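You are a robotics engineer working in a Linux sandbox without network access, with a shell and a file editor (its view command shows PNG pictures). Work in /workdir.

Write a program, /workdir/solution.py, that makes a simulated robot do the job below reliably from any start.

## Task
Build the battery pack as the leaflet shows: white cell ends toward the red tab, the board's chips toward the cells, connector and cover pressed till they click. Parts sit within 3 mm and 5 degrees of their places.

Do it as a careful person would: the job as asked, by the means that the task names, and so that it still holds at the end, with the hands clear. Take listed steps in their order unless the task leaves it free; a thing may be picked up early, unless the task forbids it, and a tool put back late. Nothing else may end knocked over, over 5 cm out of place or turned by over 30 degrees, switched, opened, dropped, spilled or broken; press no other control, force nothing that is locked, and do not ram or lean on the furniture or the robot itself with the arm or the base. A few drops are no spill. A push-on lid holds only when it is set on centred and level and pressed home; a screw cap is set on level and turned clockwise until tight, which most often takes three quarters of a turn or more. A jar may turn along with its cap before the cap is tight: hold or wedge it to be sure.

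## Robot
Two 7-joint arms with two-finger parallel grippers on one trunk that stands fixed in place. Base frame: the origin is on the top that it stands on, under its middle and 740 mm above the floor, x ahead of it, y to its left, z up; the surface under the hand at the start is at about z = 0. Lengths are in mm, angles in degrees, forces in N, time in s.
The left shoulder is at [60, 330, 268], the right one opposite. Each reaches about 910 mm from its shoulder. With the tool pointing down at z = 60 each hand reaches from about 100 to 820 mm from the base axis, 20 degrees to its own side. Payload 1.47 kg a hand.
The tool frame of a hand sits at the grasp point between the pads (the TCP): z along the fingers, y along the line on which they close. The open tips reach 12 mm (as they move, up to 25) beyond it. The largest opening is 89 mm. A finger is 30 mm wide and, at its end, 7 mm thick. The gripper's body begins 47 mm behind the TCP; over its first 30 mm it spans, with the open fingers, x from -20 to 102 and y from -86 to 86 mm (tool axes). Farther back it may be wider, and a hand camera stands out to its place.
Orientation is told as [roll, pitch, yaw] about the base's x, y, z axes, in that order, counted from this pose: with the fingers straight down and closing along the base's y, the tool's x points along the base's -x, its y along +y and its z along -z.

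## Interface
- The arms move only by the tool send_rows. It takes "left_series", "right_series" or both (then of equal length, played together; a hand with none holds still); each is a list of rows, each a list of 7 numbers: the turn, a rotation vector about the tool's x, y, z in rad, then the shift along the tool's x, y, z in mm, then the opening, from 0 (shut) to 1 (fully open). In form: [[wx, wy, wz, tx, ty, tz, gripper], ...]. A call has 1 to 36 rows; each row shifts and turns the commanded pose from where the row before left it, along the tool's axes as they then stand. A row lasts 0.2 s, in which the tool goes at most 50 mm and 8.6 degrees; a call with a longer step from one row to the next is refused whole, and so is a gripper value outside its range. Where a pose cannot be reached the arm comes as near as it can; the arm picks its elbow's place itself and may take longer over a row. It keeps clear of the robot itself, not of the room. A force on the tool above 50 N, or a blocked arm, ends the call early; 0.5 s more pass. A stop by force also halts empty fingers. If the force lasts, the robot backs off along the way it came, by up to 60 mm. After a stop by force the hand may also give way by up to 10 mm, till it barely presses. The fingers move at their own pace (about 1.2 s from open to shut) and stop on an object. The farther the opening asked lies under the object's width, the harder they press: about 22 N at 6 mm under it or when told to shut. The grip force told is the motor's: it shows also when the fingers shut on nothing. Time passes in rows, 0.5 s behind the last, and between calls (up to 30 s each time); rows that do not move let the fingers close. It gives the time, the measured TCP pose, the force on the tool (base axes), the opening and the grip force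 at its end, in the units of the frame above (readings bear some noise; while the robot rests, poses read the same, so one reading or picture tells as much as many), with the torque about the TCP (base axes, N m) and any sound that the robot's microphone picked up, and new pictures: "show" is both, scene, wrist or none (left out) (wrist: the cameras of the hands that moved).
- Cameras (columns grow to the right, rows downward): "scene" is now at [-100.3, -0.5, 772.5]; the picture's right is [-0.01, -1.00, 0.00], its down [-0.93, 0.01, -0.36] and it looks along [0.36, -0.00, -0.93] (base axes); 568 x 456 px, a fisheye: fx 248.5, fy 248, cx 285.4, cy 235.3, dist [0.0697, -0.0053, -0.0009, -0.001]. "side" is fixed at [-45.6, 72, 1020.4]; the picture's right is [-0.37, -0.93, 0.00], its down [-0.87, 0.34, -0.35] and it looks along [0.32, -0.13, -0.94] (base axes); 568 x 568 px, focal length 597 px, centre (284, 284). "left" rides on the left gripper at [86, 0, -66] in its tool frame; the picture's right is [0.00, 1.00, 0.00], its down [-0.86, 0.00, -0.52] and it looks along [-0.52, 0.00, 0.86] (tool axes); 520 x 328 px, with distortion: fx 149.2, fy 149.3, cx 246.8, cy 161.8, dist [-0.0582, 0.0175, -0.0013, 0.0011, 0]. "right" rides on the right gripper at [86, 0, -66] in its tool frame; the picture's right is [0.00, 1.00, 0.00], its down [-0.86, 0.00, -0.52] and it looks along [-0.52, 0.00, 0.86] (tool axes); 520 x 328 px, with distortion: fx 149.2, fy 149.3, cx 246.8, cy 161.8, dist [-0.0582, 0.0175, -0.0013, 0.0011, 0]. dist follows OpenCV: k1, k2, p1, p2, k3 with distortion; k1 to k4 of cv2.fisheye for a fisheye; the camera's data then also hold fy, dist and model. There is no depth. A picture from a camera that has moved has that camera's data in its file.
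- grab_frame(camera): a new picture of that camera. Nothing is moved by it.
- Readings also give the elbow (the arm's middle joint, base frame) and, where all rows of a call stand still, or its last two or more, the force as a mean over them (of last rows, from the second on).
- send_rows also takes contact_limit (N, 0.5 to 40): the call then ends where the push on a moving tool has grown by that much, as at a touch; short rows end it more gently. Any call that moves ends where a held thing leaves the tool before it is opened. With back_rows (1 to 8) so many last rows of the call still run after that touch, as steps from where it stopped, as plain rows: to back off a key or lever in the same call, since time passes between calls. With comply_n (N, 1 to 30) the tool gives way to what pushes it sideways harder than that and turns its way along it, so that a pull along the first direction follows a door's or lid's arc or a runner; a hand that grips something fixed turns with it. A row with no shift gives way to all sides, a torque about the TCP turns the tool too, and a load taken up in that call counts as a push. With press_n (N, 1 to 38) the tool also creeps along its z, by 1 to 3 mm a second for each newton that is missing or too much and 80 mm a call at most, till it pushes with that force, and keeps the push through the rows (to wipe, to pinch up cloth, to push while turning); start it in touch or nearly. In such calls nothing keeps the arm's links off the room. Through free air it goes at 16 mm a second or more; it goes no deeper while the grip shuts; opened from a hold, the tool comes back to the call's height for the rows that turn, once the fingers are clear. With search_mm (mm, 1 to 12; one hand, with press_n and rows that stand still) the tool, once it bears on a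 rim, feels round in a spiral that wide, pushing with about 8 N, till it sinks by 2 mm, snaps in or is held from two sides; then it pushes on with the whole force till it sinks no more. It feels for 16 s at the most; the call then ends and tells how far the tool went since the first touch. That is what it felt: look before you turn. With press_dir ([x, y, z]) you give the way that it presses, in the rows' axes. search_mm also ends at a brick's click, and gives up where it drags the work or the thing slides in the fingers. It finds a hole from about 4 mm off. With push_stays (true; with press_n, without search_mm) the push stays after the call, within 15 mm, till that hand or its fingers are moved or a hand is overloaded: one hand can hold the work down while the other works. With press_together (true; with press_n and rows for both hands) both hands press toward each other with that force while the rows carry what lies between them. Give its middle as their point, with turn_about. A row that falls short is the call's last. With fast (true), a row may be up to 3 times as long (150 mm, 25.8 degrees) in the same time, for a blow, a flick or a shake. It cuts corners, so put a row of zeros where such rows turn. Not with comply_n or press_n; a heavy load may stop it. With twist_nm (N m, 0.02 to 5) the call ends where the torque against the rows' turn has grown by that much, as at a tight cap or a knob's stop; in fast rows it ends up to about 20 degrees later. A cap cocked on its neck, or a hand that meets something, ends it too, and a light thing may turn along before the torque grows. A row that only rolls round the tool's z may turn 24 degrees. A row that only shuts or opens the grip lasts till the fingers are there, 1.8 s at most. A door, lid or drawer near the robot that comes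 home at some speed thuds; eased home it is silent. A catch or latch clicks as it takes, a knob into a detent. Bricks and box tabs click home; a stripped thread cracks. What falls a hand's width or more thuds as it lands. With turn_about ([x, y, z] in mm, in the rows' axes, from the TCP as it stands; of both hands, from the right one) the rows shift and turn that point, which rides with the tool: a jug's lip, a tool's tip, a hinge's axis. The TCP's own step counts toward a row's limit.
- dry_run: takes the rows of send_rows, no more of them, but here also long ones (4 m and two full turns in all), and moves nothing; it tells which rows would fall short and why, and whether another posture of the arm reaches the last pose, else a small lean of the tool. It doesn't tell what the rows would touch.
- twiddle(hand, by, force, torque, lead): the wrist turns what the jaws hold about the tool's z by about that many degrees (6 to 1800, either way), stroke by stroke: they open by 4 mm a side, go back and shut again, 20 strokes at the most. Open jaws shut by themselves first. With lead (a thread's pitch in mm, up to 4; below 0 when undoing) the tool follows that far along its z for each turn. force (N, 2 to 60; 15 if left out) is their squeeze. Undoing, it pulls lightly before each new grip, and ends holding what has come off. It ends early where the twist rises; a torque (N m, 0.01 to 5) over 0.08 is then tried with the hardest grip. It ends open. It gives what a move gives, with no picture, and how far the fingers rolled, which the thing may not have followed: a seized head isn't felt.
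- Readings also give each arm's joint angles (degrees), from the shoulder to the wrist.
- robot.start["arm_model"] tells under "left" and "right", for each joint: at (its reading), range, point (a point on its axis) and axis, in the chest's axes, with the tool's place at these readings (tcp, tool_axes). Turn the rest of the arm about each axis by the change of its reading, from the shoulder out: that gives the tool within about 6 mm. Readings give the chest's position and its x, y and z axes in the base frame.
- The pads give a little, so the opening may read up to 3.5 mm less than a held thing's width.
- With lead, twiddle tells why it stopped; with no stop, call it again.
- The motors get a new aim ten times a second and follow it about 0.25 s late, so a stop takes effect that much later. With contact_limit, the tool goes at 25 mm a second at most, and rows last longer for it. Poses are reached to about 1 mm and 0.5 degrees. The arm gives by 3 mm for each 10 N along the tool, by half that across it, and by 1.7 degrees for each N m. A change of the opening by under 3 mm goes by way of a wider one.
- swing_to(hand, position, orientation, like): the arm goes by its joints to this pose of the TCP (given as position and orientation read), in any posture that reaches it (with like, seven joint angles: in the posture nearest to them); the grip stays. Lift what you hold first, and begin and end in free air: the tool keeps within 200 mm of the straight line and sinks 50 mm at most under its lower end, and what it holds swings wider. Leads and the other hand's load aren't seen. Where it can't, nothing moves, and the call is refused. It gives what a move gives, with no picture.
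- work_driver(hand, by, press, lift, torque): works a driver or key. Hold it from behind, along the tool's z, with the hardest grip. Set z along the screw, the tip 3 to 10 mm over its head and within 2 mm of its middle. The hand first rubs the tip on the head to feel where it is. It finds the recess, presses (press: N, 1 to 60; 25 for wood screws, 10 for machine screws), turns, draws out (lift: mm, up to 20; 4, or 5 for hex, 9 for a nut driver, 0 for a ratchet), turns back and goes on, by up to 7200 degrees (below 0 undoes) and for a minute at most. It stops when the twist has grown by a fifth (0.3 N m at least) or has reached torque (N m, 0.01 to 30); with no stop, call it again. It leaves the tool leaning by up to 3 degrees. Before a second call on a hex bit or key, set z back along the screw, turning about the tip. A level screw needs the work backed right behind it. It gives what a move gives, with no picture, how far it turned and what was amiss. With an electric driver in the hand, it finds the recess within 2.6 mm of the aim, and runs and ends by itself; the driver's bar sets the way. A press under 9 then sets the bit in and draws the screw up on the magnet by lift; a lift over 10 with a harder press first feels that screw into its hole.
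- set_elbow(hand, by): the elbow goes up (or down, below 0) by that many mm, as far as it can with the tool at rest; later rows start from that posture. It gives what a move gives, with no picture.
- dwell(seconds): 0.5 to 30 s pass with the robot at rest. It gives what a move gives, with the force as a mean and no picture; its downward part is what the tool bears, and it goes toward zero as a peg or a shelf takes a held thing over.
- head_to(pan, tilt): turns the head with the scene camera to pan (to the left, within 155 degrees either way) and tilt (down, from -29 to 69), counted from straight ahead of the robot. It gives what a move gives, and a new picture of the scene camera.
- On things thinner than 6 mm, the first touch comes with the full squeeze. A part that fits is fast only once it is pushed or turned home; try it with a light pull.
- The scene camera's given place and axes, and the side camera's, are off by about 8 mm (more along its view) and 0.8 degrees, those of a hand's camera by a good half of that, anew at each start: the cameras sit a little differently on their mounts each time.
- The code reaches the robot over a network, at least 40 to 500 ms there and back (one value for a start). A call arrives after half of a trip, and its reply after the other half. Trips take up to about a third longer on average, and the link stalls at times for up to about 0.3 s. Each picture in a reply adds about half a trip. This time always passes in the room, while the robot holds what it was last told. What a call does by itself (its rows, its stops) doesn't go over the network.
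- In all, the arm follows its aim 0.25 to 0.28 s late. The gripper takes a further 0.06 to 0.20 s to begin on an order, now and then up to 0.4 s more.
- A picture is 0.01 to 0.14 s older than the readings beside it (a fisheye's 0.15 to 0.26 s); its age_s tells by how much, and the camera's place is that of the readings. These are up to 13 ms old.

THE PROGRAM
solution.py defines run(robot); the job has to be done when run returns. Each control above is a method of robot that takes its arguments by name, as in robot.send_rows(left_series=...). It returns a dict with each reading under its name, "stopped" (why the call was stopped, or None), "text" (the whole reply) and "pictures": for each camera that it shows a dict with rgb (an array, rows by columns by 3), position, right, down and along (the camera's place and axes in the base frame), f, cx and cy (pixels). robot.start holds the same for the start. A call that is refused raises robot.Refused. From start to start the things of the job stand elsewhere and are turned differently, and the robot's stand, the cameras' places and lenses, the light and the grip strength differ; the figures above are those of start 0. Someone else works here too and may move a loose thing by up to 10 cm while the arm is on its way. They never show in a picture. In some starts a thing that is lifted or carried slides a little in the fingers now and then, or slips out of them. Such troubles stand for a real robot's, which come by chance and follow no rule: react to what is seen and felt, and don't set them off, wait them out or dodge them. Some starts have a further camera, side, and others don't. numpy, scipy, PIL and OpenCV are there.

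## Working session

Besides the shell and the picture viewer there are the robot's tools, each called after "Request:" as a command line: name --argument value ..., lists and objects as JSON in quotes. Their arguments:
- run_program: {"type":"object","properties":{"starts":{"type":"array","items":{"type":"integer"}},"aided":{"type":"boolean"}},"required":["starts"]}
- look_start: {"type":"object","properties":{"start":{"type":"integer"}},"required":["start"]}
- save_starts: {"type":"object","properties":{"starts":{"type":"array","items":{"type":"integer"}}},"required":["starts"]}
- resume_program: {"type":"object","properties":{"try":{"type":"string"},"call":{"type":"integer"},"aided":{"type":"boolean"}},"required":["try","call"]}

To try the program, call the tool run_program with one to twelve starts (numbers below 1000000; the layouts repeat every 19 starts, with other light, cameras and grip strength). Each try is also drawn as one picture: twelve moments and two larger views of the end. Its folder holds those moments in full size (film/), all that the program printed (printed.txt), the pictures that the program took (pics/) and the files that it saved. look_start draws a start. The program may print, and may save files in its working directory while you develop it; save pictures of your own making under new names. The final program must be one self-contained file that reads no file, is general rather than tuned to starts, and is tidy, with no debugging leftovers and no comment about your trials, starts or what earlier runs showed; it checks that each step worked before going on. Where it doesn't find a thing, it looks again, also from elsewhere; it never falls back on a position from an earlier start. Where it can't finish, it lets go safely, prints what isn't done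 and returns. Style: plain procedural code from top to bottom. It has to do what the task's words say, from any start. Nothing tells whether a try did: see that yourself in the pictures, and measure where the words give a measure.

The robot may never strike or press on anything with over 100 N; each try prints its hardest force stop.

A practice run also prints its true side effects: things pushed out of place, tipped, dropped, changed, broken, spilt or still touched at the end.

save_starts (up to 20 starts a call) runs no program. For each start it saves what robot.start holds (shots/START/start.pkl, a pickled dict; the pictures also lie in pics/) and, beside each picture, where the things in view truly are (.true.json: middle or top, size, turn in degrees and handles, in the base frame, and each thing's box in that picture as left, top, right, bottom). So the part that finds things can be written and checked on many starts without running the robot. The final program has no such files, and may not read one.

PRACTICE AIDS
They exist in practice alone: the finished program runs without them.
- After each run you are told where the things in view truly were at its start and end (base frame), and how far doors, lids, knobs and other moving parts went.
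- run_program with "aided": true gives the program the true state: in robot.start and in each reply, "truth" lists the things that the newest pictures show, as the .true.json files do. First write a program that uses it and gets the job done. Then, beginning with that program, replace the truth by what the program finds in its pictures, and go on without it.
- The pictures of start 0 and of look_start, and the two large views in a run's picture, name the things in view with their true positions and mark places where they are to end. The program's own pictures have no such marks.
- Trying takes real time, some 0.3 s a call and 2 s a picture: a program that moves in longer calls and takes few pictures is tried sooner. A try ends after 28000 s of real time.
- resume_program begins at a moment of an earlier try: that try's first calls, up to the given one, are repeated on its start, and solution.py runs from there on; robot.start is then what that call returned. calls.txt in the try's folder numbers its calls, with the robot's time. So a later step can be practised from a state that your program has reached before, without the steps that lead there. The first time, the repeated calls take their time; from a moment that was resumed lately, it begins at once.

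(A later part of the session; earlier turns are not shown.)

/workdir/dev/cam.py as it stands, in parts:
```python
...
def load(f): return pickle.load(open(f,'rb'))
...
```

```bash
cd /workdir; ls; ls dev dev/src; cat dev/src/a_core.py
```

```text
dev
pics
runs
shots
solution.py
start0
tmp
dev:
ba0.py
cam.py
ex1.py
ex2.py
ex3.py
ex4.py
ex5.py
ex6.py
lib0.py
lib1.py
mont.py
src
t1.py
t2.py
t3.py
t4.py
tk.py

dev/src:
a_core.py
"""Build the battery pack: four contact plates, the board, six cells, the connector, the cover.

Lengths are in mm and angles in degrees. A pose is a 4 x 4 matrix in the base frame.
"""
import itertools
import math

import cv2
import numpy as np
from scipy.ndimage import map_coordinates
from scipy.optimize import least_squares
from scipy.spatial.transform import Rotation

# ---------------------------------------------------------------- what is known beforehand

HANDS = ('right', 'left')
OTHER = {'left': 'right', 'right': 'left'}
SIDE = {'left': 1, 'right': -1}

# A thing's frame lies in its middle, with x along its length and z up as it is built in.
SIZE = {'shell': (234.4, 51.4, 12), 'cover': (240, 56, 19), 'holder': (170, 115, 4), 'rack': (180, 140, 8),
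        'plate': (40, 3, 18), 'board': (110, 2, 18), 'cell': (65, 18, 18), 'connector': (36, 10, 16)}

# The right arm; the left one is its mirror image. Spheres are (link, x, y, z, radius).
SHOULDER = np.array([60., -330., 268.])
UPPER_ARM, FOREARM, WRIST_OFFSET, TOOL_LENGTH = (52.5, 0, 293), (-77.5, 0, 342.5), 76, 247
JOINT_RANGE = np.array([[-165, -105, -165, 30, -165, -85, -162], [165, 108, 165, 175, 165, 168, 162]])
ARM_SPHERES = np.array(
    [(0, 0, y, 0, 55) for y in (-40, 40)] + [(0, 0, 0, z, 62) for z in (90, 180, 260)]
    + [(1, 0, y, 0, 58) for y in (-65, 0, 65)] + [(1, -70, y, 50, 52) for y in (-65, 0, 65)]
    + [(1, -77, 0, z, 48) for z in (130, 200, 270)] + [(2, 0, y, 0, 48) for y in (-42, 0, 42)]
    + [(3, 0, 0, z, 45) for z in (-255, -200, -150)], float)
MIRROR = np.diag([1., -1., 1., 1.])
DOWN = np.diag([-1., 1., -1., 1.])
HOVER = 78

# ---------------------------------------------------------------- what is found out on the way

NOW = {}      # the robot and its last reply
AIM = {}      # for each hand, the pose last asked for
OPENING = {}  # for each hand, the opening last asked for
HELD = {}     # for each hand that holds something, the thing and its pose in the tool frame
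THINGS = []   # each with its kind and pose
ROOM = {}     # the walls and the leaflet


# ---------------------------------------------------------------- poses

def shift(x=0., y=0., z=0.):
    pose = np.eye(4)
    pose[:3, 3] = x, y, z
    return pose


def turn(axis, degrees):
    """The turn about the x, y or z axis; an array of angles gives an array of poses."""
    angle = np.radians(degrees)
    i, j = {'x': (1, 2), 'y': (2, 0), 'z': (0, 1)}[axis]
    pose = np.zeros(np.shape(angle) + (4, 4)) + np.eye(4)
    pose[..., i, i] = pose[..., j, j] = np.cos(angle)
    pose[..., j, i] = np.sin(angle)
    pose[..., i, j] = -np.sin(angle)
    return pose


def twist(vector, offset=(0, 0, 0)):
    """The pose made of a rotation vector in degrees and an offset."""
    pose = shift(*offset)
    pose[:3, :3] = Rotation.from_rotvec(vector, degrees=True).as_matrix()
    return pose


def level(x, y, z, yaw):
    return shift(x, y, z) @ turn('z', yaw)


def inverse(pose):
    return np.linalg.inv(pose)


def apply(pose, points):
    return np.asarray(points, float) @ pose[:3, :3].T + pose[:3, 3]


def heading(vector):
    return math.degrees(math.atan2(vector[1], vector[0]))


def wrap(degrees):
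    return (degrees + 180) % 360 - 180


def turn_between(first, second):
    """The rotation vector in degrees, about the first pose's axes, that leads to the second."""
    return Rotation.from_matrix(first[:3, :3].T @ second[:3, :3]).as_rotvec(degrees=True)


def apart(first, second):
    return float(np.linalg.norm(first[:3, 3] - second[:3, 3]))


def at_height(pose, z):
    return shift(z=z - pose[2, 3]) @ pose


# ---------------------------------------------------------------- the arms' geometry

def links(hand, postures):
    """The poses of upper arm, forearm, wrist and tool for an array of postures."""
    q = np.atleast_2d(postures).T
    upper = shift(*SHOULDER) @ turn('z', q[0]) @ turn('y', q[1]) @ turn('z', q[2])
    fore = upper @ shift(*UPPER_ARM) @ turn('y', q[3])
    wrist = fore @ shift(*FOREARM) @ turn('z', q[4]) @ turn('y', q[5])
    tool = wrist @ shift(-WRIST_OFFSET, 0, TOOL_LENGTH) @ turn('z', q[6] + 180)
    frames = np.stack([upper, fore, wrist, tool], 1)
    return MIRROR @ frames @ MIRROR if hand == 'left' else frames


def postures_for(hand, pose, rolls=None):
    """The postures that reach a pose: four for each angle of the last joint, NaN where there is none."""
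    pose = shift(*-SHOULDER) @ (MIRROR @ pose @ MIRROR if hand == 'left' else pose)
    flange = pose[:3, 3] - TOOL_LENGTH * pose[:3, 2]
    if rolls is None:
        rolls = wrap(np.arange(0, 360, 6) - heading(pose[:3, :3].T @ (flange * [1, 1, 0])) * -1)
    wrist = (pose @ turn('z', -rolls - 180))[:, :3, :3]
    centre = flange + WRIST_OFFSET * wrist[:, :, 0]
    upper, fore = np.linalg.norm(UPPER_ARM), np.linalg.norm(FOREARM)
    bent = math.atan2(UPPER_ARM[0], UPPER_ARM[2]) - math.atan2(FOREARM[0], FOREARM[2])
    found = []
    with np.errstate(invalid='ignore', divide='ignore'):
        elbow = np.degrees(np.arccos((np.sum(centre ** 2, 1) - upper ** 2 - fore ** 2) / (2 * upper * fore)) + bent)
        unbend = turn('y', -elbow)[:, :3, :3]
        local = unbend @ UPPER_ARM + FOREARM
        hinge = wrist[:, :, 1]
        radial = centre - hinge * np.sum(centre * hinge, 1)[:, None]
        length = np.linalg.norm(radial, axis=1)[:, None]
        cosine = local[:, 2:] / length
        for bend, lean in itertools.product((1, -1), (1, -1)):
            along = (cosine * radial + bend * np.sqrt(1 - cosine ** 2) * np.cross(hinge, radial)) / length
            across = (centre - local[:, 2:] * along) / local[:, :1]
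            forearm = np.stack([across, np.cross(along, across), along], 2)
            a, b = forearm @ unbend, forearm.transpose(0, 2, 1) @ wrist
            q = np.degrees([np.arctan2(lean * a[:, 1, 2], lean * a[:, 0, 2]), lean * np.arccos(a[:, 2, 2]),
                            np.arctan2(lean * a[:, 2, 1], -lean * a[:, 2, 0]), np.radians(elbow),
                            np.arctan2(-b[:, 0, 1], b[:, 1, 1]), np.arctan2(-b[:, 2, 0], b[:, 2, 2]),
                            np.radians(rolls)])
            found.append(q.T)
    return np.vstack(found)


def in_range(postures):
    return np.all((postures >= JOINT_RANGE[0]) & (postures <= JOINT_RANGE[1]), -1)


def tip_reach(opening):
    """How far the fingertips lie beyond the TCP."""
    return float(np.interp(opening, (0, 13, 27, 44, 67, 89), (24.4, 25.1, 25.2, 23.6, 19.7, 12.3)))


def hand_spheres(opening):
    """The fingers, the gripper's body and the camera as spheres (x, y, z, radius) in the tool frame."""
    tip, half = tip_reach(opening), opening / 2
    spheres = [(x, side * (half + y), tip - z, 1.5) for side in (1, -1) for x in (-13.5, -7, 0, 7, 13.5)
               for y, z in ((1.5, 1.5), (5.5, 1.5), (6, 10), (11, 22))]
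    spheres += [(x, side * (half + 12), tip - 42, 10) for side in (1, -1) for x in (-7, 7)]
    spheres += [(0, side * (half / 1.5 + 36), -62, 20) for side in (1, -1)]
    spheres += [(0, y, -105, 38) for y in (-22, 22)] + [(80, y, -72, 25) for y in (-20, 20)] + [(50, 0, -100, 28)]
    return np.array(spheres, float)


def box_spheres(size):
    """Small spheres along the edges of a box."""
    x, y, z = np.array(size) / 2
    return np.array([(a, b, c, 0.5) for a in np.linspace(-x, x, int(x / 10) + 2) for b in (-y, y) for c in (-z, z)])


def box_gap(points, pose, size):
    beyond = np.abs((points - pose[:3, 3]) @ pose[:3, :3]) - np.array(size) / 2
    return np.linalg.norm(np.maximum(beyond, 0), axis=-1) + np.minimum(beyond.max(-1), 0)


def boxes_of(thing):
    """The boxes (pose, size) that a thing fills."""
    pose = thing['pose']
    boxes = [(pose, SIZE[thing['kind']])]
    if thing['kind'] == 'shell':
        boxes += [(pose @ shift(60, 36.2, -2.2), (41.4, 21, 7.6)), (pose @ shift(125.5, 0, -5), (17, 30, 2))]
    if thing['kind'] == 'holder':
        boxes += [(pose @ shift(x, -22, 5), (9, 46, 6)) for x in (-60, -20, 20, 60)]
        boxes += [(pose @ shift(0, 40, 5), (116, 8, 6))]
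    return boxes


def table_gap(points, radii, skip=()):
    """The gap between spheres and the table with all that lies on it."""
    gap = points[..., 2].copy()
    low = points[..., 2] - radii < 70
    near, least = points[low], gap[low]
    for thing in THINGS:
        if not any(thing is other for other in skip):
            for pose, size in boxes_of(thing):
                least = np.minimum(least, box_gap(near, pose, size))
    gap[low] = least
    return gap - radii


def room_gap(points, radii):
    """The gap between spheres and the walls and the leaflet."""
    depth, across, z = np.moveaxis(apply(inverse(ROOM['leaflet']), points), -1, 0)
    beyond = np.stack([0.454 * z - 0.891 * depth, np.abs(across) - ROOM['leaflet width'] / 2, z - 270], -1)
    leaflet = np.linalg.norm(np.maximum(beyond, 0), axis=-1) + np.minimum(beyond.max(-1), 0)
    return np.minimum(leaflet, np.minimum(points[..., 1] - ROOM['right'], ROOM['front'] - points[..., 0])) - radii


def body_gap(points, radii):
    """The gap between spheres and the trunk and the arms' columns."""
    x, y, z = np.moveaxis(points, -1, 0)
    gaps = [np.hypot(np.hypot(x - SHOULDER[0], np.abs(y) + SHOULDER[1]), np.maximum(z - SHOULDER[2], 0)) - 62,
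            np.hypot(x, y) - 30, np.hypot(np.maximum(np.hypot(x, y) - 50, 0), np.maximum(z - 15, 0))]
    return np.min(gaps, 0) - radii


def arm_spheres(hand, postures, opening, load=None):
    """The centres and radii of the spheres that stand for an arm, its hand and what it holds."""
    tool = hand_spheres(opening)
    if load is not None:
        edges = box_spheres(SIZE[load[0]['kind']])
        tool = np.vstack([tool, np.c_[apply(load[1], edges[:, :3]), edges[:, 3]]])
    spheres = np.vstack([ARM_SPHERES, np.c_[np.full(len(tool), 3), tool]])
    frames = links(hand, postures)[:, spheres[:, 0].astype(int)]
    return np.einsum('nkij,kj->nki', frames[..., :3, :3], spheres[:, 1:4]) + frames[..., :3, 3], spheres[:, 4]


def posture_of(hand):
    return np.array(NOW['reply'][hand + '_joint angles'], float)


def gaps_of(hand, postures, opening, load=None, other=None):
    """For each posture, the least gaps to the room, to the robot itself and to the table's things."""
    points, radii = arm_spheres(hand, postures, opening, load)
    large = radii > 15
    body = body_gap(points[:, 11:], radii[11:]).min(1)
    if other is not None:
        others, sizes = arm_spheres(OTHER[hand], other, OPENING[OTHER[hand]])
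        distance = np.linalg.norm(points[:, large, None] - others[0, sizes > 9], axis=-1)
        body = np.minimum(body, (distance - radii[large, None] - sizes[sizes > 9]).min((1, 2)))
    skip = [thing for thing, _ in HELD.values()] + ([load[0]] if load else [])
    return np.stack([room_gap(points, radii).min(1), body, table_gap(points, radii, skip).min(1)], 1)
```

```bash
cd /workdir/dev; cat lib0.py lib1.py ex6.py; cat cam.py; cat tk.py
```

```text
import math, pickle, json
import numpy as np, cv2
from scipy.spatial.transform import Rotation as Rot
R0=np.diag([-1.,1.,-1.])
def rot(roll=0,pitch=0,yaw=0): return Rot.from_euler('xyz',[roll,pitch,yaw],degrees=True).as_matrix()@R0
S={}
def init(robot):
    S['r']=robot; S['last']=robot.start; S['n']=0
    for h in ('left','right'):
        S[h]=[np.array(robot.start[h+'_position'],float),rot(*robot.start[h+'_orientation']),1.0]
def pose(h):
    r=S['last']; return np.array(r[h+'_position'],float),rot(*r[h+'_orientation'])
def rows_to(p0,Ra,p1,Rb,g,step=45,astep=8):
    w=Rot.from_matrix(Ra.T@Rb).as_rotvec()
    n=max(1,math.ceil(np.linalg.norm(p1-p0)/step),math.ceil(np.degrees(np.linalg.norm(w))/astep))
    rows=[];R=Ra
    for i in range(n):
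        rows.append([*map(float,w/n),*map(float,R.T@(p1-p0)/n),g]); R=R@Rot.from_rotvec(w/n).as_matrix()
    return rows
def go(h,p,R=None,g=None,step=45,astep=8,**kw):
    p0,Ra,g0=S[h]
    p=np.array(p,float); R=Ra if R is None else R; g=g0 if g is None else g
    rows=rows_to(p0,Ra,p,R,g,step,astep)
    for i in range(0,len(rows),36):
        r=S['r'].send_rows(**{h+'_series':rows[i:i+36]},**kw); S['last']=r
    S[h]=[p,R,g]
    q,Q=pose(h)
    print(h,'->',np.round(p,1),'err',np.round(q-p,1),np.round(np.degrees(Rot.from_matrix(Q@R.T).as_rotvec()),1),'F',r[h+'_wrist_force'],'w',r[h+'_width'],r['stopped'],'t',r['t'],r[h+'_joint angles'])
    if r['stopped']: S[h]=[q,Q,g]; print(r['text'])
    return r
def snap(cam,name):
    r=S['r'].grab_frame(camera=cam)
    pic=r['pictures'][cam]
    pickle.dump({'pic':pic,'truth':r.get('truth'),'read':{k:v for k,v in S['last'].items() if k!='pictures'}},open(name+'.pkl','wb'))
    return r
def rod(a,t):
    x,y,z=a; K=np.array([[0,-z,y],[z,0,-x],[-y,x,0]]); return np.eye(3)+math.sin(t)*K+(1-math.cos(t))*K@K
def fk(m,q):
    R=np.eye(3); t=np.array([0,0,268.]); P=[];A=[]
    for p,a,q0,qi in zip(np.array(m['point']),np.array(m['axis']),m['at'],q):
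        P.append(R@p+t); A.append(R@a)
        E=rod(a/np.linalg.norm(a),math.radians(qi-q0)); t=t+R@(p-E@p); R=R@E
    return R@m['tcp']+t, R@np.array(m['tool_axes']).T, np.array(P), np.array(A)
def ik(m,p,R,q3=0):
    s=np.sign(m['axis'][0][2]); sh=m['point'][0]
    az=math.degrees(math.atan2(p[1]-sh[1],p[0]-sh[0])); yaw=math.degrees(math.atan2(-R[1,0],-R[0,0]))
    q=np.array([s*az,0,q3,135,0,45,(s*(az-yaw))%360-180.])
    for i in range(40):
        t,Q,P,A=fk(m,q); e=np.r_[p-t,200*Rot.from_matrix(R@Q.T).as_rotvec()]
        if np.linalg.norm(e)<0.3: break
        J=np.vstack([np.cross(A,t-P).T,200*A.T]); J[:,2]=0
        d=np.degrees(J.T@np.linalg.solve(J@J.T+100*np.eye(6),e)); q+=d*min(1,25/abs(d).max())
    q[6]=(q[6]+180)%360-180
    return q,np.linalg.norm(e)
def rpy(R): return [float(v) for v in Rot.from_matrix(R@R0).as_euler('xyz',degrees=True)]
def swing(h,p,R,q3=0):
    q,e=ik(S['r'].start['arm_model'][h],np.array(p,float),R,q3); t0=S['last']['t']; q0=np.array(S['last'][h+'_joint angles'])
    try: r=S['r'].swing_to(hand=h,position=[float(v) for v in p],orientation=rpy(R),like=[float(v) for v in q])
    except S['r'].Refused as ex: print('REFUSED',h,p,np.round(q),ex); return None
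    S['last']=r; S[h][:2]=[np.array(p,float),R]; a,Q=pose(h)
    print('swing',h,np.round(p,1),'err',np.round(a-p,1),np.round(np.degrees(Rot.from_matrix(Q@R.T).as_rotvec()),1),'dt %.1f'%(r['t']-t0),'dq %.0f'%abs(q-q0).max(),np.round(q),'got',np.round(r[h+'_joint angles']-q,1),r['stopped'])
    return r
def shot(h,name,n=1):
    r=S['r'].send_rows(**{h+'_series':[[0,0,0,0,0,0,S[h][2]]]*n},show='wrist'); S['last']=r
    pickle.dump({'pic':r['pictures'][h],'truth':r.get('truth'),'read':{k:v for k,v in r.items() if k!='pictures'}},open(name+'.pkl','wb'))
    return r
def Rz(a): return Rot.from_euler('z',a,degrees=True).as_matrix()
def G(mm): return float(min(1,max(0,(mm+0.5)/89)))
def brief(r,h): return 'p %s F %s M %s w %s gf %s st %s t %s'%(r[h+'_position'],r[h+'_wrist_force'],r[h+'_moment'],r[h+'_width'],r[h+'_grasp_force'],str(r['stopped'])[:20],r['t'])
def still(h,n=1,g=None,**kw):
    if g is not None: S[h][2]=g
    r=S['r'].send_rows(**{h+'_series':[[0,0,0,0,0,0,S[h][2]]]*n},**kw); S['last']=r; return r
def mv(h,p,R=None,g=None,step=45,pad=0,**kw):
    p0,Ra,g0=S[h]; p=np.array(p,float); R=Ra if R is None else R; g=g0 if g is None else g
    rows=rows_to(p0,Ra,p,R,g,step,8)+[[0,0,0,0,0,0,g]]*pad
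    r=S['r'].send_rows(**{h+'_series':rows},**kw); S['last']=r; S[h]=[p,R,g]
    if r['stopped']: S[h][:2]=pose(h)
    return r
def exact(h,p,R=None,g=None,step=45):
    R=S[h][1] if R is None else R; p=np.array(p,float)
    mv(h,p,R,g,step,1)
    for i in range(3):
        q,Q=pose(h); e=p-q; w=Rot.from_matrix(R@Q.T).as_rotvec()
        if np.abs(e).max()<0.35 and np.degrees(np.abs(w).max())<0.25: break
        mv(h,S[h][0]+e,Rot.from_rotvec(w).as_matrix()@S[h][1],pad=1)
    q,Q=pose(h); print('  exact',np.round(p,1),i,'err',np.round(q-p,2),np.round(np.degrees(Rot.from_matrix(Q@R.T).as_rotvec()),2),'cmd-',np.round(S[h][0]-p,1))
def down(h,d,lim=3,step=1,**kw):
    r=mv(h,S[h][0]-[0,0,d],step=step,contact_limit=lim,**kw); print('  down',brief(r,h)); return r
def tell(r,*names):
    for o in r.get('truth') or []:
        if any(n in o['name'] for n in names): print('    ',o['name'],o['centre'],o['yaw'],o['tilt'],o['foot_top_z'])
C=np.array([324.54,42.25,0]); SY=-90.36; U=Rz(SY)
def sh(u,v,z): return C+U@[u,v,z]
def extra(r):
    t=r['text'].split('\n'); i=[k for k,l in enumerate(t) if l.startswith('head pan')][0]
    return ' | '.join(l for l in t[i+1:] if not l.startswith(('truth','stopped in')))[:300]+str([ (k,r[k]) for k in r if not k.startswith(('left','right','chest','head','text','truth','pictures','stopped')) and k!='t'])
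def near(r,name,p):
    o=min((o for o in r['truth'] if name in o['name']),key=lambda o:np.linalg.norm(o['centre']-p)); print('    ',name,o['centre'],o['yaw'],o['tilt'],o['foot_top_z'],'rel',np.round(o['centre']-p,1),'local',np.round(U.T@(o['centre']-C),1)); return o
def reshell(r):
    global C
    o=[o for o in r['truth'] if 'shell' in o['name']][0]; C=np.array([*o['centre'][:2],0])-U@[8.5,11.2,0]; print('     shell',o['centre'],o['yaw'])
def find(r,name,p):
    return min((o for o in r['truth'] if name in o['name']),key=lambda o:np.linalg.norm(np.array(o['centre'][:2])-p[:2]))
def carry(h,name,p,yaw,op,z,uv,pyaw,zc,zend,rel,k):
    R=rot(0,0,yaw); p=np.array(p,float)
    swing(h,[*p,80],R); r=still(h,1,G(op)); r=shot(h,f'{k}a'); o=find(r,name,p)
    if np.linalg.norm(o['centre'][:2]-p)>3: print('MOVED',name,p,o['centre'],o['yaw']); return
    mv(h,[*p,z+16],step=20); mv(h,[*p,z],step=6)
    r=still(h,1,0); print(k,'grip',brief(r,h))
    r=mv(h,[*p,z+12],step=6); r=mv(h,[*p,90],step=25); print('  lift',brief(r,h),extra(r))
    R=rot(0,0,SY+pyaw); r=swing(h,sh(*uv,90),R); print('  swung',brief(r,h),extra(r))
    mv(h,sh(*uv,zc),step=20); r=shot(h,f'{k}c'); print('  hover',brief(r,h),extra(r))
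    if r[h+'_width']<1:
        print('LOST',k); still(h,1,G(30)); mv(h,sh(*uv,90)); snap('scene',f'{k}s'); return
    near(r,name,pose(h)[0]); reshell(r)
    mv(h,sh(*uv,zc-3),pad=1); r=down(h,zc-3-zend,10,1.5); print('   local',np.round(U.T@(pose(h)[0]-C),1),extra(r))
    still(h,1,G(rel)); mv(h,S[h][0]+[0,0,45],step=15); r=shot(h,f'{k}e'); reshell(r); near(r,name,pose(h)[0])
def run(robot):
    init(robot); h='right'; reshell(robot.start)
    swing('left',[330,450,300],rot(0,0,150))
    swing('right',[300,-200,200],rot(0,0,-163))
    P=[[288.3,-168.9],[300,-207.1],[311.7,-245.4],[323.4,-283.6]]
    for k,(p,u) in enumerate(zip(P,(-111,-37,37,111))): carry(h,'contact plate',p,-163,16,36,(u,-2),-90,52,35,8,f'P{k}')
    carry(h,'board',[368,-207.3],-73,16,36,(0,21.6),0,52,35,8,'B')
    swing('right',[330,-300,250],rot(0,0,-160))
    for k,(p,yaw,uv) in enumerate((([526,277.5],-71,(-74,-12.5)),([227,151],-74,(-74,8)),([310,470.5],-59,(0,-12.5)),([378,210],-112,(0,8)))):
        carry('left','battery cell',p,yaw-90,80,27,uv,-90,58,42,72,f'C{k}')
    swing('left',[330,450,300],rot(0,0,150))
    carry(h,'conn',[479,-363],159,26,33,(60,39),0,50,34,14,'K')
    carry(h,'cover',[457,29],-86,72,28,(0,0),0,58,31,70,'V')
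import numpy as np, cv2, pickle, json
def Kof(p): return np.array([[p['f'],0,p['cx']],[0,p.get('fy',p['f']),p['cy']],[0,0,1.]])
def axes(p): return np.array([p['right'],p['down'],p['along']],float)
def project(p,X):
    X=np.asarray(X,float); sh=X.shape[:-1]
    c=(X.reshape(-1,3)-np.array(p['position']))@axes(p).T
    z=np.maximum(c[:,2],1e-6); x=c[:,0]/z; y=c[:,1]/z
    m=p.get('model')
    if m=='fisheye':
        r=np.hypot(c[:,0],c[:,1])+1e-12; th=np.arctan2(r,c[:,2]); k=p['dist']; t2=th*th
        d=th*(1+t2*(k[0]+t2*(k[1]+t2*(k[2]+t2*k[3])))); x=c[:,0]/r*d; y=c[:,1]/r*d
    elif m=='radial':
        k1,k2,p1,p2,k3=p['dist']; r2=x*x+y*y; f=1+r2*(k1+r2*(k2+r2*k3))
        x,y=x*f+2*p1*x*y+p2*(r2+2*x*x),y*f+p1*(r2+2*y*y)+2*p2*x*y
    return np.stack([p['f']*x+p['cx'],p.get('fy',p['f'])*y+p['cy']],-1).reshape(*sh,2)
def rays(p,uv):
    uv=np.asarray(uv,float).reshape(-1,1,2); m=p.get('model')
    if m=='fisheye': n=cv2.fisheye.undistortPoints(uv,Kof(p),np.array(p['dist'],float))
    else: n=cv2.undistortPointsIter(uv,Kof(p),np.array(p.get('dist',[0,0,0,0,0]),float),None,None,(3,30,1e-9))
    n=n.reshape(-1,2); return np.c_[n,np.ones(len(n))]@axes(p)
def onz(p,uv,z):
    d=rays(p,uv); o=np.array(p['position']); return o+d*((z-o[2])/d[:,2:3])
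def warp(p,o,ex,ey,w,h,interp=cv2.INTER_CUBIC):
    j,i=np.meshgrid(np.arange(w),np.arange(h))
    X=np.array(o)+j[...,None]*np.array(ex)+i[...,None]*np.array(ey)
    uv=project(p,X).astype(np.float32)
    return cv2.remap(np.ascontiguousarray(p['rgb']),uv[...,0],uv[...,1],interp)
def load(f): return pickle.load(open(f,'rb'))
def save(f,rgb): cv2.imwrite(f,np.ascontiguousarray(rgb[...,::-1]))
def loadpng(f):
    p=json.load(open(f[:-4]+'.json')); p['rgb']=cv2.imread(f)[...,::-1].copy(); return p
import pickle,time
exec(open('src/a_core.py').read())
np.set_printoptions(linewidth=200,precision=1,suppress=True)
def tool(r,h):
    T=shift(*r[h+'_position']); T[:3,:3]=Rotation.from_euler('xyz',r[h+'_orientation'],degrees=True).as_matrix(); return T@DOWN
for s in range(0,19,3):
    r=pickle.load(open(f'../shots/{s}/start.pkl','rb'))
    for h in HANDS:
        q=np.array(r[h+'_joint angles']); T=links(h,q)[0,3]; W=tool(r,h)
        Q=postures_for(h,T,q[6:7]); print(s,h,T[:3,3]-W[:3,3],turn_between(T,W),np.nanmin(abs(Q-q).max(1)))
t=time.time(); T=level(300,-200,40,-163)@DOWN; Q=postures_for('right',T); print(time.time()-t); Q=Q[in_range(Q)]; print(Q[np.argsort(abs(Q[:,2])+abs(Q[:,4]))[:4]]); print(abs(links('right',Q)[:,3]-T).max())
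T=level(300,200,40,100)@DOWN; Q=postures_for('left',T);Q=Q[in_range(Q)]; print(Q[np.argsort(abs(Q[:,2])+abs(Q[:,4]))[:4]])
for r in (130,160,190,220):
    T=level(60+r,-330,30,180)@DOWN; Q=postures_for('right',T); Q=Q[in_range(Q)]; print(r,len(Q)); print(Q[np.argsort(abs(Q[:,2])+abs(Q[:,4]))[:3]])
```

View /workdir/start0/pics/000_scene.png

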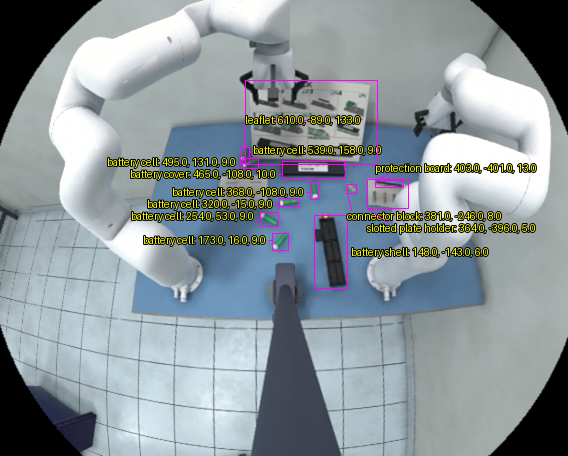

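```bash
cd /workdir; ls shots shots/0 shots/0/pics runs; cat shots/0/pics/*scene*.true.json | head -c 3000; echo; cat dev/ba0.py; cat dev/mont.py
```

```text
runs:
002_start9
003_start9
004_start9
005_start9
006_start9
007_start9
008_start9
009_start28
010_start28
011_start104
011_start123
011_start142
011_start161
011_start47
011_start66
011_start85
011_start9

shots:
0
1
10
11
12
13
14
15
16
17
18
2
3
4
5
6
7
8
9

shots/0:
pics
start.pkl

shots/0/pics:
000_left.json
000_left.png
000_left.true.json
000_right.json
000_right.png
000_right.true.json
000_scene.json
000_scene.png
000_scene.true.json
000_side.json
000_side.png
000_side.true.json
{"time_s": 0.0, "things": [{"name": "battery shell", "centre": [148.0, -143.0, 6.0], "size": [252.0, 74.0, 12.0], "yaw": 6.0, "tilt": 0, "foot_top_z": [0.0, 12.0], "box": [314, 215, 347, 288]}, {"name": "battery cell", "centre": [495.0, 131.0, 9.0], "size": [65.0, 18.0, 18.0], "yaw": 122.0, "tilt": 99, "foot_top_z": [-1.0, 19.0], "box": [242, 158, 258, 168]}, {"name": "battery cell", "centre": [368.0, -108.0, 9.0], "size": [65.0, 18.0, 18.0], "yaw": -176.0, "tilt": 0, "foot_top_z": [0.0, 18.0], "box": [310, 182, 318, 199]}, {"name": "battery cell", "centre": [173.0, 16.0, 9.0], "size": [65.0, 18.0, 18.0], "yaw": 141.0, "tilt": 0, "foot_top_z": [0.0, 18.0], "box": [272, 233, 288, 250]}, {"name": "battery cell", "centre": [254.0, 53.0, 9.0], "size": [65.0, 18.0, 18.0], "yaw": 57.0, "tilt": 0, "foot_top_z": [0.0, 18.0], "box": [260, 212, 278, 226]}, {"name": "battery cell", "centre": [320.0, -15.0, 9.0], "size": [65.0, 18.0, 18.0], "yaw": 100.0, "tilt": 0, "foot_top_z": [0.0, 18.0], "box": [279, 198, 299, 206]}, {"name": "battery cell", "centre": [539.0, 158.0, 9.0], "size": [65.0, 18.0, 18.0], "yaw": 167.0, "tilt": 0, "foot_top_z": [0.0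, 18.0], "box": [240, 147, 249, 163]}, {"name": "contact plate", "centre": [346.0, -333.0, 13.0], "size": [3.0, 40.0, 18.0], "yaw": -97.0, "tilt": 0, "foot_top_z": [4.0, 22.0]}, {"name": "contact plate", "centre": [341.0, -373.0, 13.0], "size": [3.0, 40.0, 18.0], "yaw": -97.0, "tilt": 0, "foot_top_z": [4.0, 22.0]}, {"name": "contact plate", "centre": [336.0, -413.0, 13.0], "size": [3.0, 40.0, 18.0], "yaw": -97.0, "tilt": 0, "foot_top_z": [4.0, 22.0]}, {"name": "contact plate", "centre": [331.0, -452.0, 13.0], "size": [3.0, 40.0, 18.0], "yaw": -97.0, "tilt": 0, "foot_top_z": [4.0, 22.0]}, {"name": "protection board", "centre": [403.0, -401.0, 13.0], "size": [110.0, 2.0, 18.0], "yaw": -97.0, "tilt": 0, "foot_top_z": [4.0, 22.0], "box": [375, 180, 403, 187]}, {"name": "connector block", "centre": [381.0, -246.0, 8.0], "size": [36.0, 10.0, 16.0], "yaw": 38.0, "tilt": 0, "foot_top_z": [0.0, 16.0], "box": [347, 184, 356, 193]}, {"name": "battery cover", "centre": [465.0, -108.0, 10.0], "size": [240.0, 56.0, 19.0], "yaw": -90.0, "tilt": 0, "foot_top_z": [0.0, 19.0], "box": [282, 161, 345, 178]}, {"name": "slotted plate holder", "centre": [364.0, -396.0, 5.0], "size": [170.0, 115.0, 10.0], "yaw": -97.0, "tilt": 0, "foot_top_z": [0.0, 10.0], "box": [367, 179, 408, 208]}, {"name": "leaflet", "centre": [610.0, -89.0, 133.0], "size": [420.0, 193.0, 265.0], "yaw": -91.0, "tilt": 0, "foot_top_z": [0.0, 265.0], "box": [245, 80, 377, 164]}]}
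from cam import *
from lib0 import rot, Rot
from scipy.optimize import least_squares
from scipy.ndimage import map_coordinates
import itertools
np.set_printoptions(linewidth=200,precision=2,suppress=True)
def calib(p,c):
    q=dict(p); A=axes(p)
    u,_,vt=np.linalg.svd(A); A=u@vt
    q['position']=p['position']+A.T@c[:3]
    A=Rot.from_rotvec(np.radians(c[3:6])).as_matrix()@A
    q['right'],q['down'],q['along']=A
    q['f']=p['f']+c[6]; q['fy']=p['fy']+c[6]; q['cx']=p['cx']+c[7]; q['cy']=p['cy']+c[8]
    d=np.array(p['dist'],float); d[0]+=c[9]/100; q['dist']=d
    return q
def frompose(d,h='right'):
    p=dict(d['pic']); r=d['read']; R=rot(*r[h+'_orientation']); t=np.array(r[h+'_position'])
    s,c=0.5177,0.8556
    p['position']=t+R@[86.5,0,-66.6]; p['right']=R@[0,1,0]; p['down']=R@[-c,0,-s]; p['along']=R@[-s,0,c]; return p
def Rz(a): return Rot.from_euler('z',a,degrees=True).as_matrix()
def outline(lo,hi,eye,step=2,top_only=False):
    """unit-box coords of silhouette points, tangent, outward dir"""
    U=[];T=[];O=[]
    lo=np.array(lo,float);hi=np.array(hi,float)
    for a in range(3):
        b,c=[i for i in range(3) if i!=a]
        for sb,sc in itertools.product((0,1),(0,1)):
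            fb=eye[b]>hi[b] if sb else eye[b]<lo[b]
            fc=eye[c]>hi[c] if sc else eye[c]<lo[c]
            if top_only:
                if not(c==2 and sc==1): continue
            elif fb==fc: continue
            n=int((hi[a]-lo[a]-3)/step)
            if n<1: continue
            u=np.zeros((n,3)); u[:,a]=(1.5+(np.arange(n)+.5)*(hi[a]-lo[a]-3)/n)/(hi[a]-lo[a]); u[:,b]=sb;u[:,c]=sc
            t=np.zeros((n,3)); t[:,a]=1
            o=np.zeros((n,3)); 
            if top_only: o[:,b]=2*sb-1
            elif fb: o[:,b]=2*sb-1
            else: o[:,c]=2*sc-1
            U.append(u);T.append(t);O.append(o)
    return np.vstack(U),np.vstack(T),np.vstack(O)
def hits(eye,P,lo,hi):
    d=P-eye; d=np.where(abs(d)<1e-9,1e-9,d)
    a=(np.array(lo)-eye)/d; b=(np.array(hi)-eye)/d
    return np.minimum(a,b).max(1)<np.maximum(a,b).min(1)
def search(img,uv,n,reach,sign):
    s=np.arange(-reach-2,reach+2.01,0.25)
    X=uv[:,None]+s[None,:,None]*n[:,None]
    pr=map_coordinates(img,[X[...,1],X[...,0]],order=3,mode='nearest')
    g=sign*(pr[:,6:]-pr[:,:-6]); s=s[3:-3]
    k=np.argmax(g[:,1:-1],1)+1; i=np.arange(len(uv))
    a,b,c=g[i,k-1],g[i,k],g[i,k+1]
    off=s[k]+0.25*np.clip(0.5*(a-c)/np.minimum(a-2*b+c,-1e-6),-1,1)
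    return off,b
def fingermask(uv):
    return (uv[:,1]>178)&((abs(uv[:,0]-254)>45)|(uv[:,1]>260))
def solve(pics,boxes,geo0,pose0,free_c,free_g,chan,sign,top_only=False,c0=None,reaches=(12,6,3,2,2),bottom=False,draw=None,minc=15,use=None):
    c=np.zeros(11) if c0 is None else np.array(c0,float); geo=np.array(geo0,float); pose=np.array(pose0,float)
    for it,reach in enumerate(reaches):
        obs=[]
        for p in pics:
            q=calib(p,c); R=Rz(pose[2]); t=np.array([pose[0],pose[1],0]); eye=R.T@(q['position']-t)
            img=chan(p['rgb'].astype(float)); B=boxes(geo); o=[]
            for bi,(lo,hi) in enumerate(B):
                if use is not None and bi not in use: continue
                U,T,O=outline(lo,hi,eye,top_only=top_only); P=np.array(lo)+U*(np.array(hi)-lo)
                ok=np.ones(len(P),bool)
                for bj,(l2,h2) in enumerate(B):
                    if bj!=bi: ok&=~hits(eye,P,np.array(l2)-2,np.array(h2)+[2,2,1])
                if not bottom: ok&=U[:,2]>0
                uv=project(q,P@R.T+t); tt=project(q,(P+T*.1)@R.T+t)-uv; n=np.c_[tt[:,1],-tt[:,0]]; n/=np.linalg.norm(n,axis=1)[:,None]+1e-12
                n*=np.sign(np.sum(n*(project(q,(P+O*.1)@R.T+t)-uv),1))[:,None]
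                cc=(P@R.T+t-q['position'])@axes(q).T
                ok&=(uv[:,0]>5)&(uv[:,0]<515)&(uv[:,1]>4)&~fingermask(uv)&(cc[:,2]>0.45*np.linalg.norm(cc,axis=1))
                U,uv,n=U[ok],uv[ok],n[ok]
                if not len(U): continue
                off,s=search(img,uv,n,reach,sign); ok=s>minc
                o.append((bi,U[ok],(uv+n*off[:,None])[ok],n[ok]))
            obs.append(o)
        fg=free_g if it>=2 else []; fc=free_c if it>=2 else [i for i in free_c if i<3]
        def unpack(x):
            c2=c.copy();g2=geo.copy(); c2[fc]=x[3:3+len(fc)]; g2[fg]=x[3+len(fc):]; return x[:3],c2,g2
        def res(x,split=False):
            ps,c2,g2=unpack(x); B=boxes(g2); R=Rz(ps[2]); t=np.array([ps[0],ps[1],0]); out=[]
            for p,o in zip(pics,obs):
                q=calib(p,c2)
                out.append(np.concatenate([[]]+[np.sum((project(q,(np.array(B[bi][0])+U*(np.array(B[bi][1])-B[bi][0]))@R.T+t)-uv)*n,1)+c2[10] for bi,U,uv,n in o]))
            return out if split else np.concatenate(out)
        r=least_squares(res,np.r_[pose,c[fc],geo[fg]],loss='cauchy',f_scale=max(0.25,reach/8))
        pose,c,geo=unpack(r.x); rs=res(r.x,True)
    print('pose',pose,'c',c,'geo',geo); print('  mad',np.array([np.median(abs(v)) for v in rs]),'all %.3f'%np.median(abs(np.concatenate(rs))),len(np.concatenate(rs)))
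    if draw:
        ims=[]
        for p,o,r in zip(pics,obs,rs):
            im=cv2.resize(np.ascontiguousarray(p['rgb']),None,fx=1.6,fy=1.6)
            if o:
              uv=np.vstack([a[2] for a in o]); n=np.vstack([a[3] for a in o])
              for a,b,e in zip(uv,n,r): cv2.line(im,tuple(((a+.5)*1.6).astype(int)),tuple(((a+.5-b*e*20)*1.6).astype(int)),(255,255,0) if e<0 else (255,0,0),1)
            ims.append(im[:400])
        if len(ims)%2: ims.append(ims[0]*0)
        save(draw,np.vstack([np.hstack(ims[k:k+2]) for k in range(0,len(ims),2)]))
    return pose,c,geo
def shell(g):
    L,W,H,u0,u1,v1,h=g
    return [([-L/2,-W/2,0],[L/2,W/2,H]),([u0,W/2,0],[u1,v1,h]),([L/2,-16,0],[L/2+18,16,2])]
if __name__=='__main__':
    D=[load(f'../runs/003_start9/S{k}.pkl') for k in range(9)]
    g0=[234,51,12,45,88,48,8]
    for name,pics in (('cam',[d['pic'] for d in D]),('tcp',[frompose(d) for d in D])):
        print(name)
        a=solve(pics,shell,g0,[325,43,-90.5],[0,1,2,3,4,5],[0,1,3,4,5,6],lambda i:i[...,2],1,use=[0,1],draw='../tmp/a.png' if name=='cam' else None)
        a=solve(pics,shell,a[2],a[0],[0,1,2,3,4,5,10],[0,1,3,4,5,6],lambda i:i[...,2],1,c0=a[1],reaches=(2,2,2,2),use=[0,1])
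        a=solve(pics,shell,a[2],a[0],list(range(11)),[0,1,3,4,5,6],lambda i:i[...,2],1,c0=a[1],reaches=(2,2,2,2),use=[0,1])
import sys
from cam import *
d=sys.argv[1]; names=sys.argv[2].split(','); box=[int(v) for v in sys.argv[3].split(',')] if len(sys.argv)>3 else [0,0,520,328]; s=float(sys.argv[4]) if len(sys.argv)>4 else 1.5; nc=int(sys.argv[5]) if len(sys.argv)>5 else 2
ims=[]
for n in names:
    i=load(f'{d}/{n}.pkl')['pic']['rgb'][box[1]:box[3],box[0]:box[2]]
    i=cv2.resize(np.ascontiguousarray(i),None,fx=s,fy=s,interpolation=cv2.INTER_CUBIC); cv2.putText(i,n,(5,20),0,.7,(255,255,0),2); ims.append(i)
while len(ims)%nc: ims.append(ims[0]*0)
save('../tmp/a.png',np.vstack([np.hstack(ims[k:k+nc]) for k in range(0,len(ims),nc)]))
```

```bash
cd /workdir/dev; cat > layouts.py <<'E'
import json,glob,numpy as np,cv2,pickle
def truth(s):
    T={}
    for f in sorted(glob.glob(f'/workdir/shots/{s}/pics/*.true.json')):
        for o in json.load(open(f))['things']: T[(o['name'],tuple(o['centre']))]=o
    return list(T.values())
if __name__=='__main__':
    ims=[]
    for s in range(19):
        im=np.full((250,400,3),255,np.uint8); k=0.3
        P=lambda x,y:(int(200-y*k),int(235-x*k))
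        for o in truth(s):
            c=np.array(o['centre'][:2]); a=np.radians(o['yaw']); u=np.array([np.cos(a),np.sin(a)]); v=np.array([-u[1],u[0]]); L,W=o['size'][:2]
            col={'battery shell':(0,0,0),'battery cell':(0,160,0),'battery cover':(200,0,0),'connector block':(0,0,255),'leaflet':(150,150,150)}.get(o['name'],(0,140,200))
            cv2.polylines(im,[np.array([P(*(c+i*L/2*u+j*W/2*v)) for i,j in((1,1),(1,-1),(-1,-1),(-1,1))])],True,col,1)
            if o['name'] in('battery shell','battery cell','battery cover'): cv2.circle(im,P(*(c+L/2*u)),2,(0,0,255),-1)
        for x,y,r in((0,0,50),(60,330,62),(60,-330,62)): cv2.circle(im,P(x,y),int(r*k),(100,100,100),1)
        for y in (330,-330): cv2.circle(im,P(60,y),int(241*k),(220,220,220),1)
        cv2.putText(im,str(s),(5,20),0,.7,(0,0,0),2); cv2.rectangle(im,(0,0),(399,249),(0,0,0)); ims.append(im)
        print(s,len(truth(s)),sorted(set(o['name'] for o in truth(s))-{'battery shell','battery cell','battery cover','connector block','leaflet','contact plate','protection board','slotted plate holder'}))
    ims.append(ims[0]*0)
    cv2.imwrite('../tmp/a.png',np.vstack([np.hstack(ims[i:i+4]) for i in range(0,20,4)]))
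E
python3 layouts.py
```

```text
0 16 []
1 16 []
2 16 ['ribbed cell holder']
3 16 ['ribbed cell holder']
4 16 ['ribbed cell holder']
5 16 ['ribbed cell holder']
6 16 []
7 16 []
8 16 []
9 16 ['ribbed cell holder']
10 16 ['ribbed cell holder']
11 16 ['ribbed cell holder']
12 16 ['ribbed cell holder']
13 16 ['ribbed cell holder']
14 16 ['ribbed cell holder']
15 16 []
16 16 ['ribbed cell holder']
17 16 ['ribbed cell holder']
18 16 []
```

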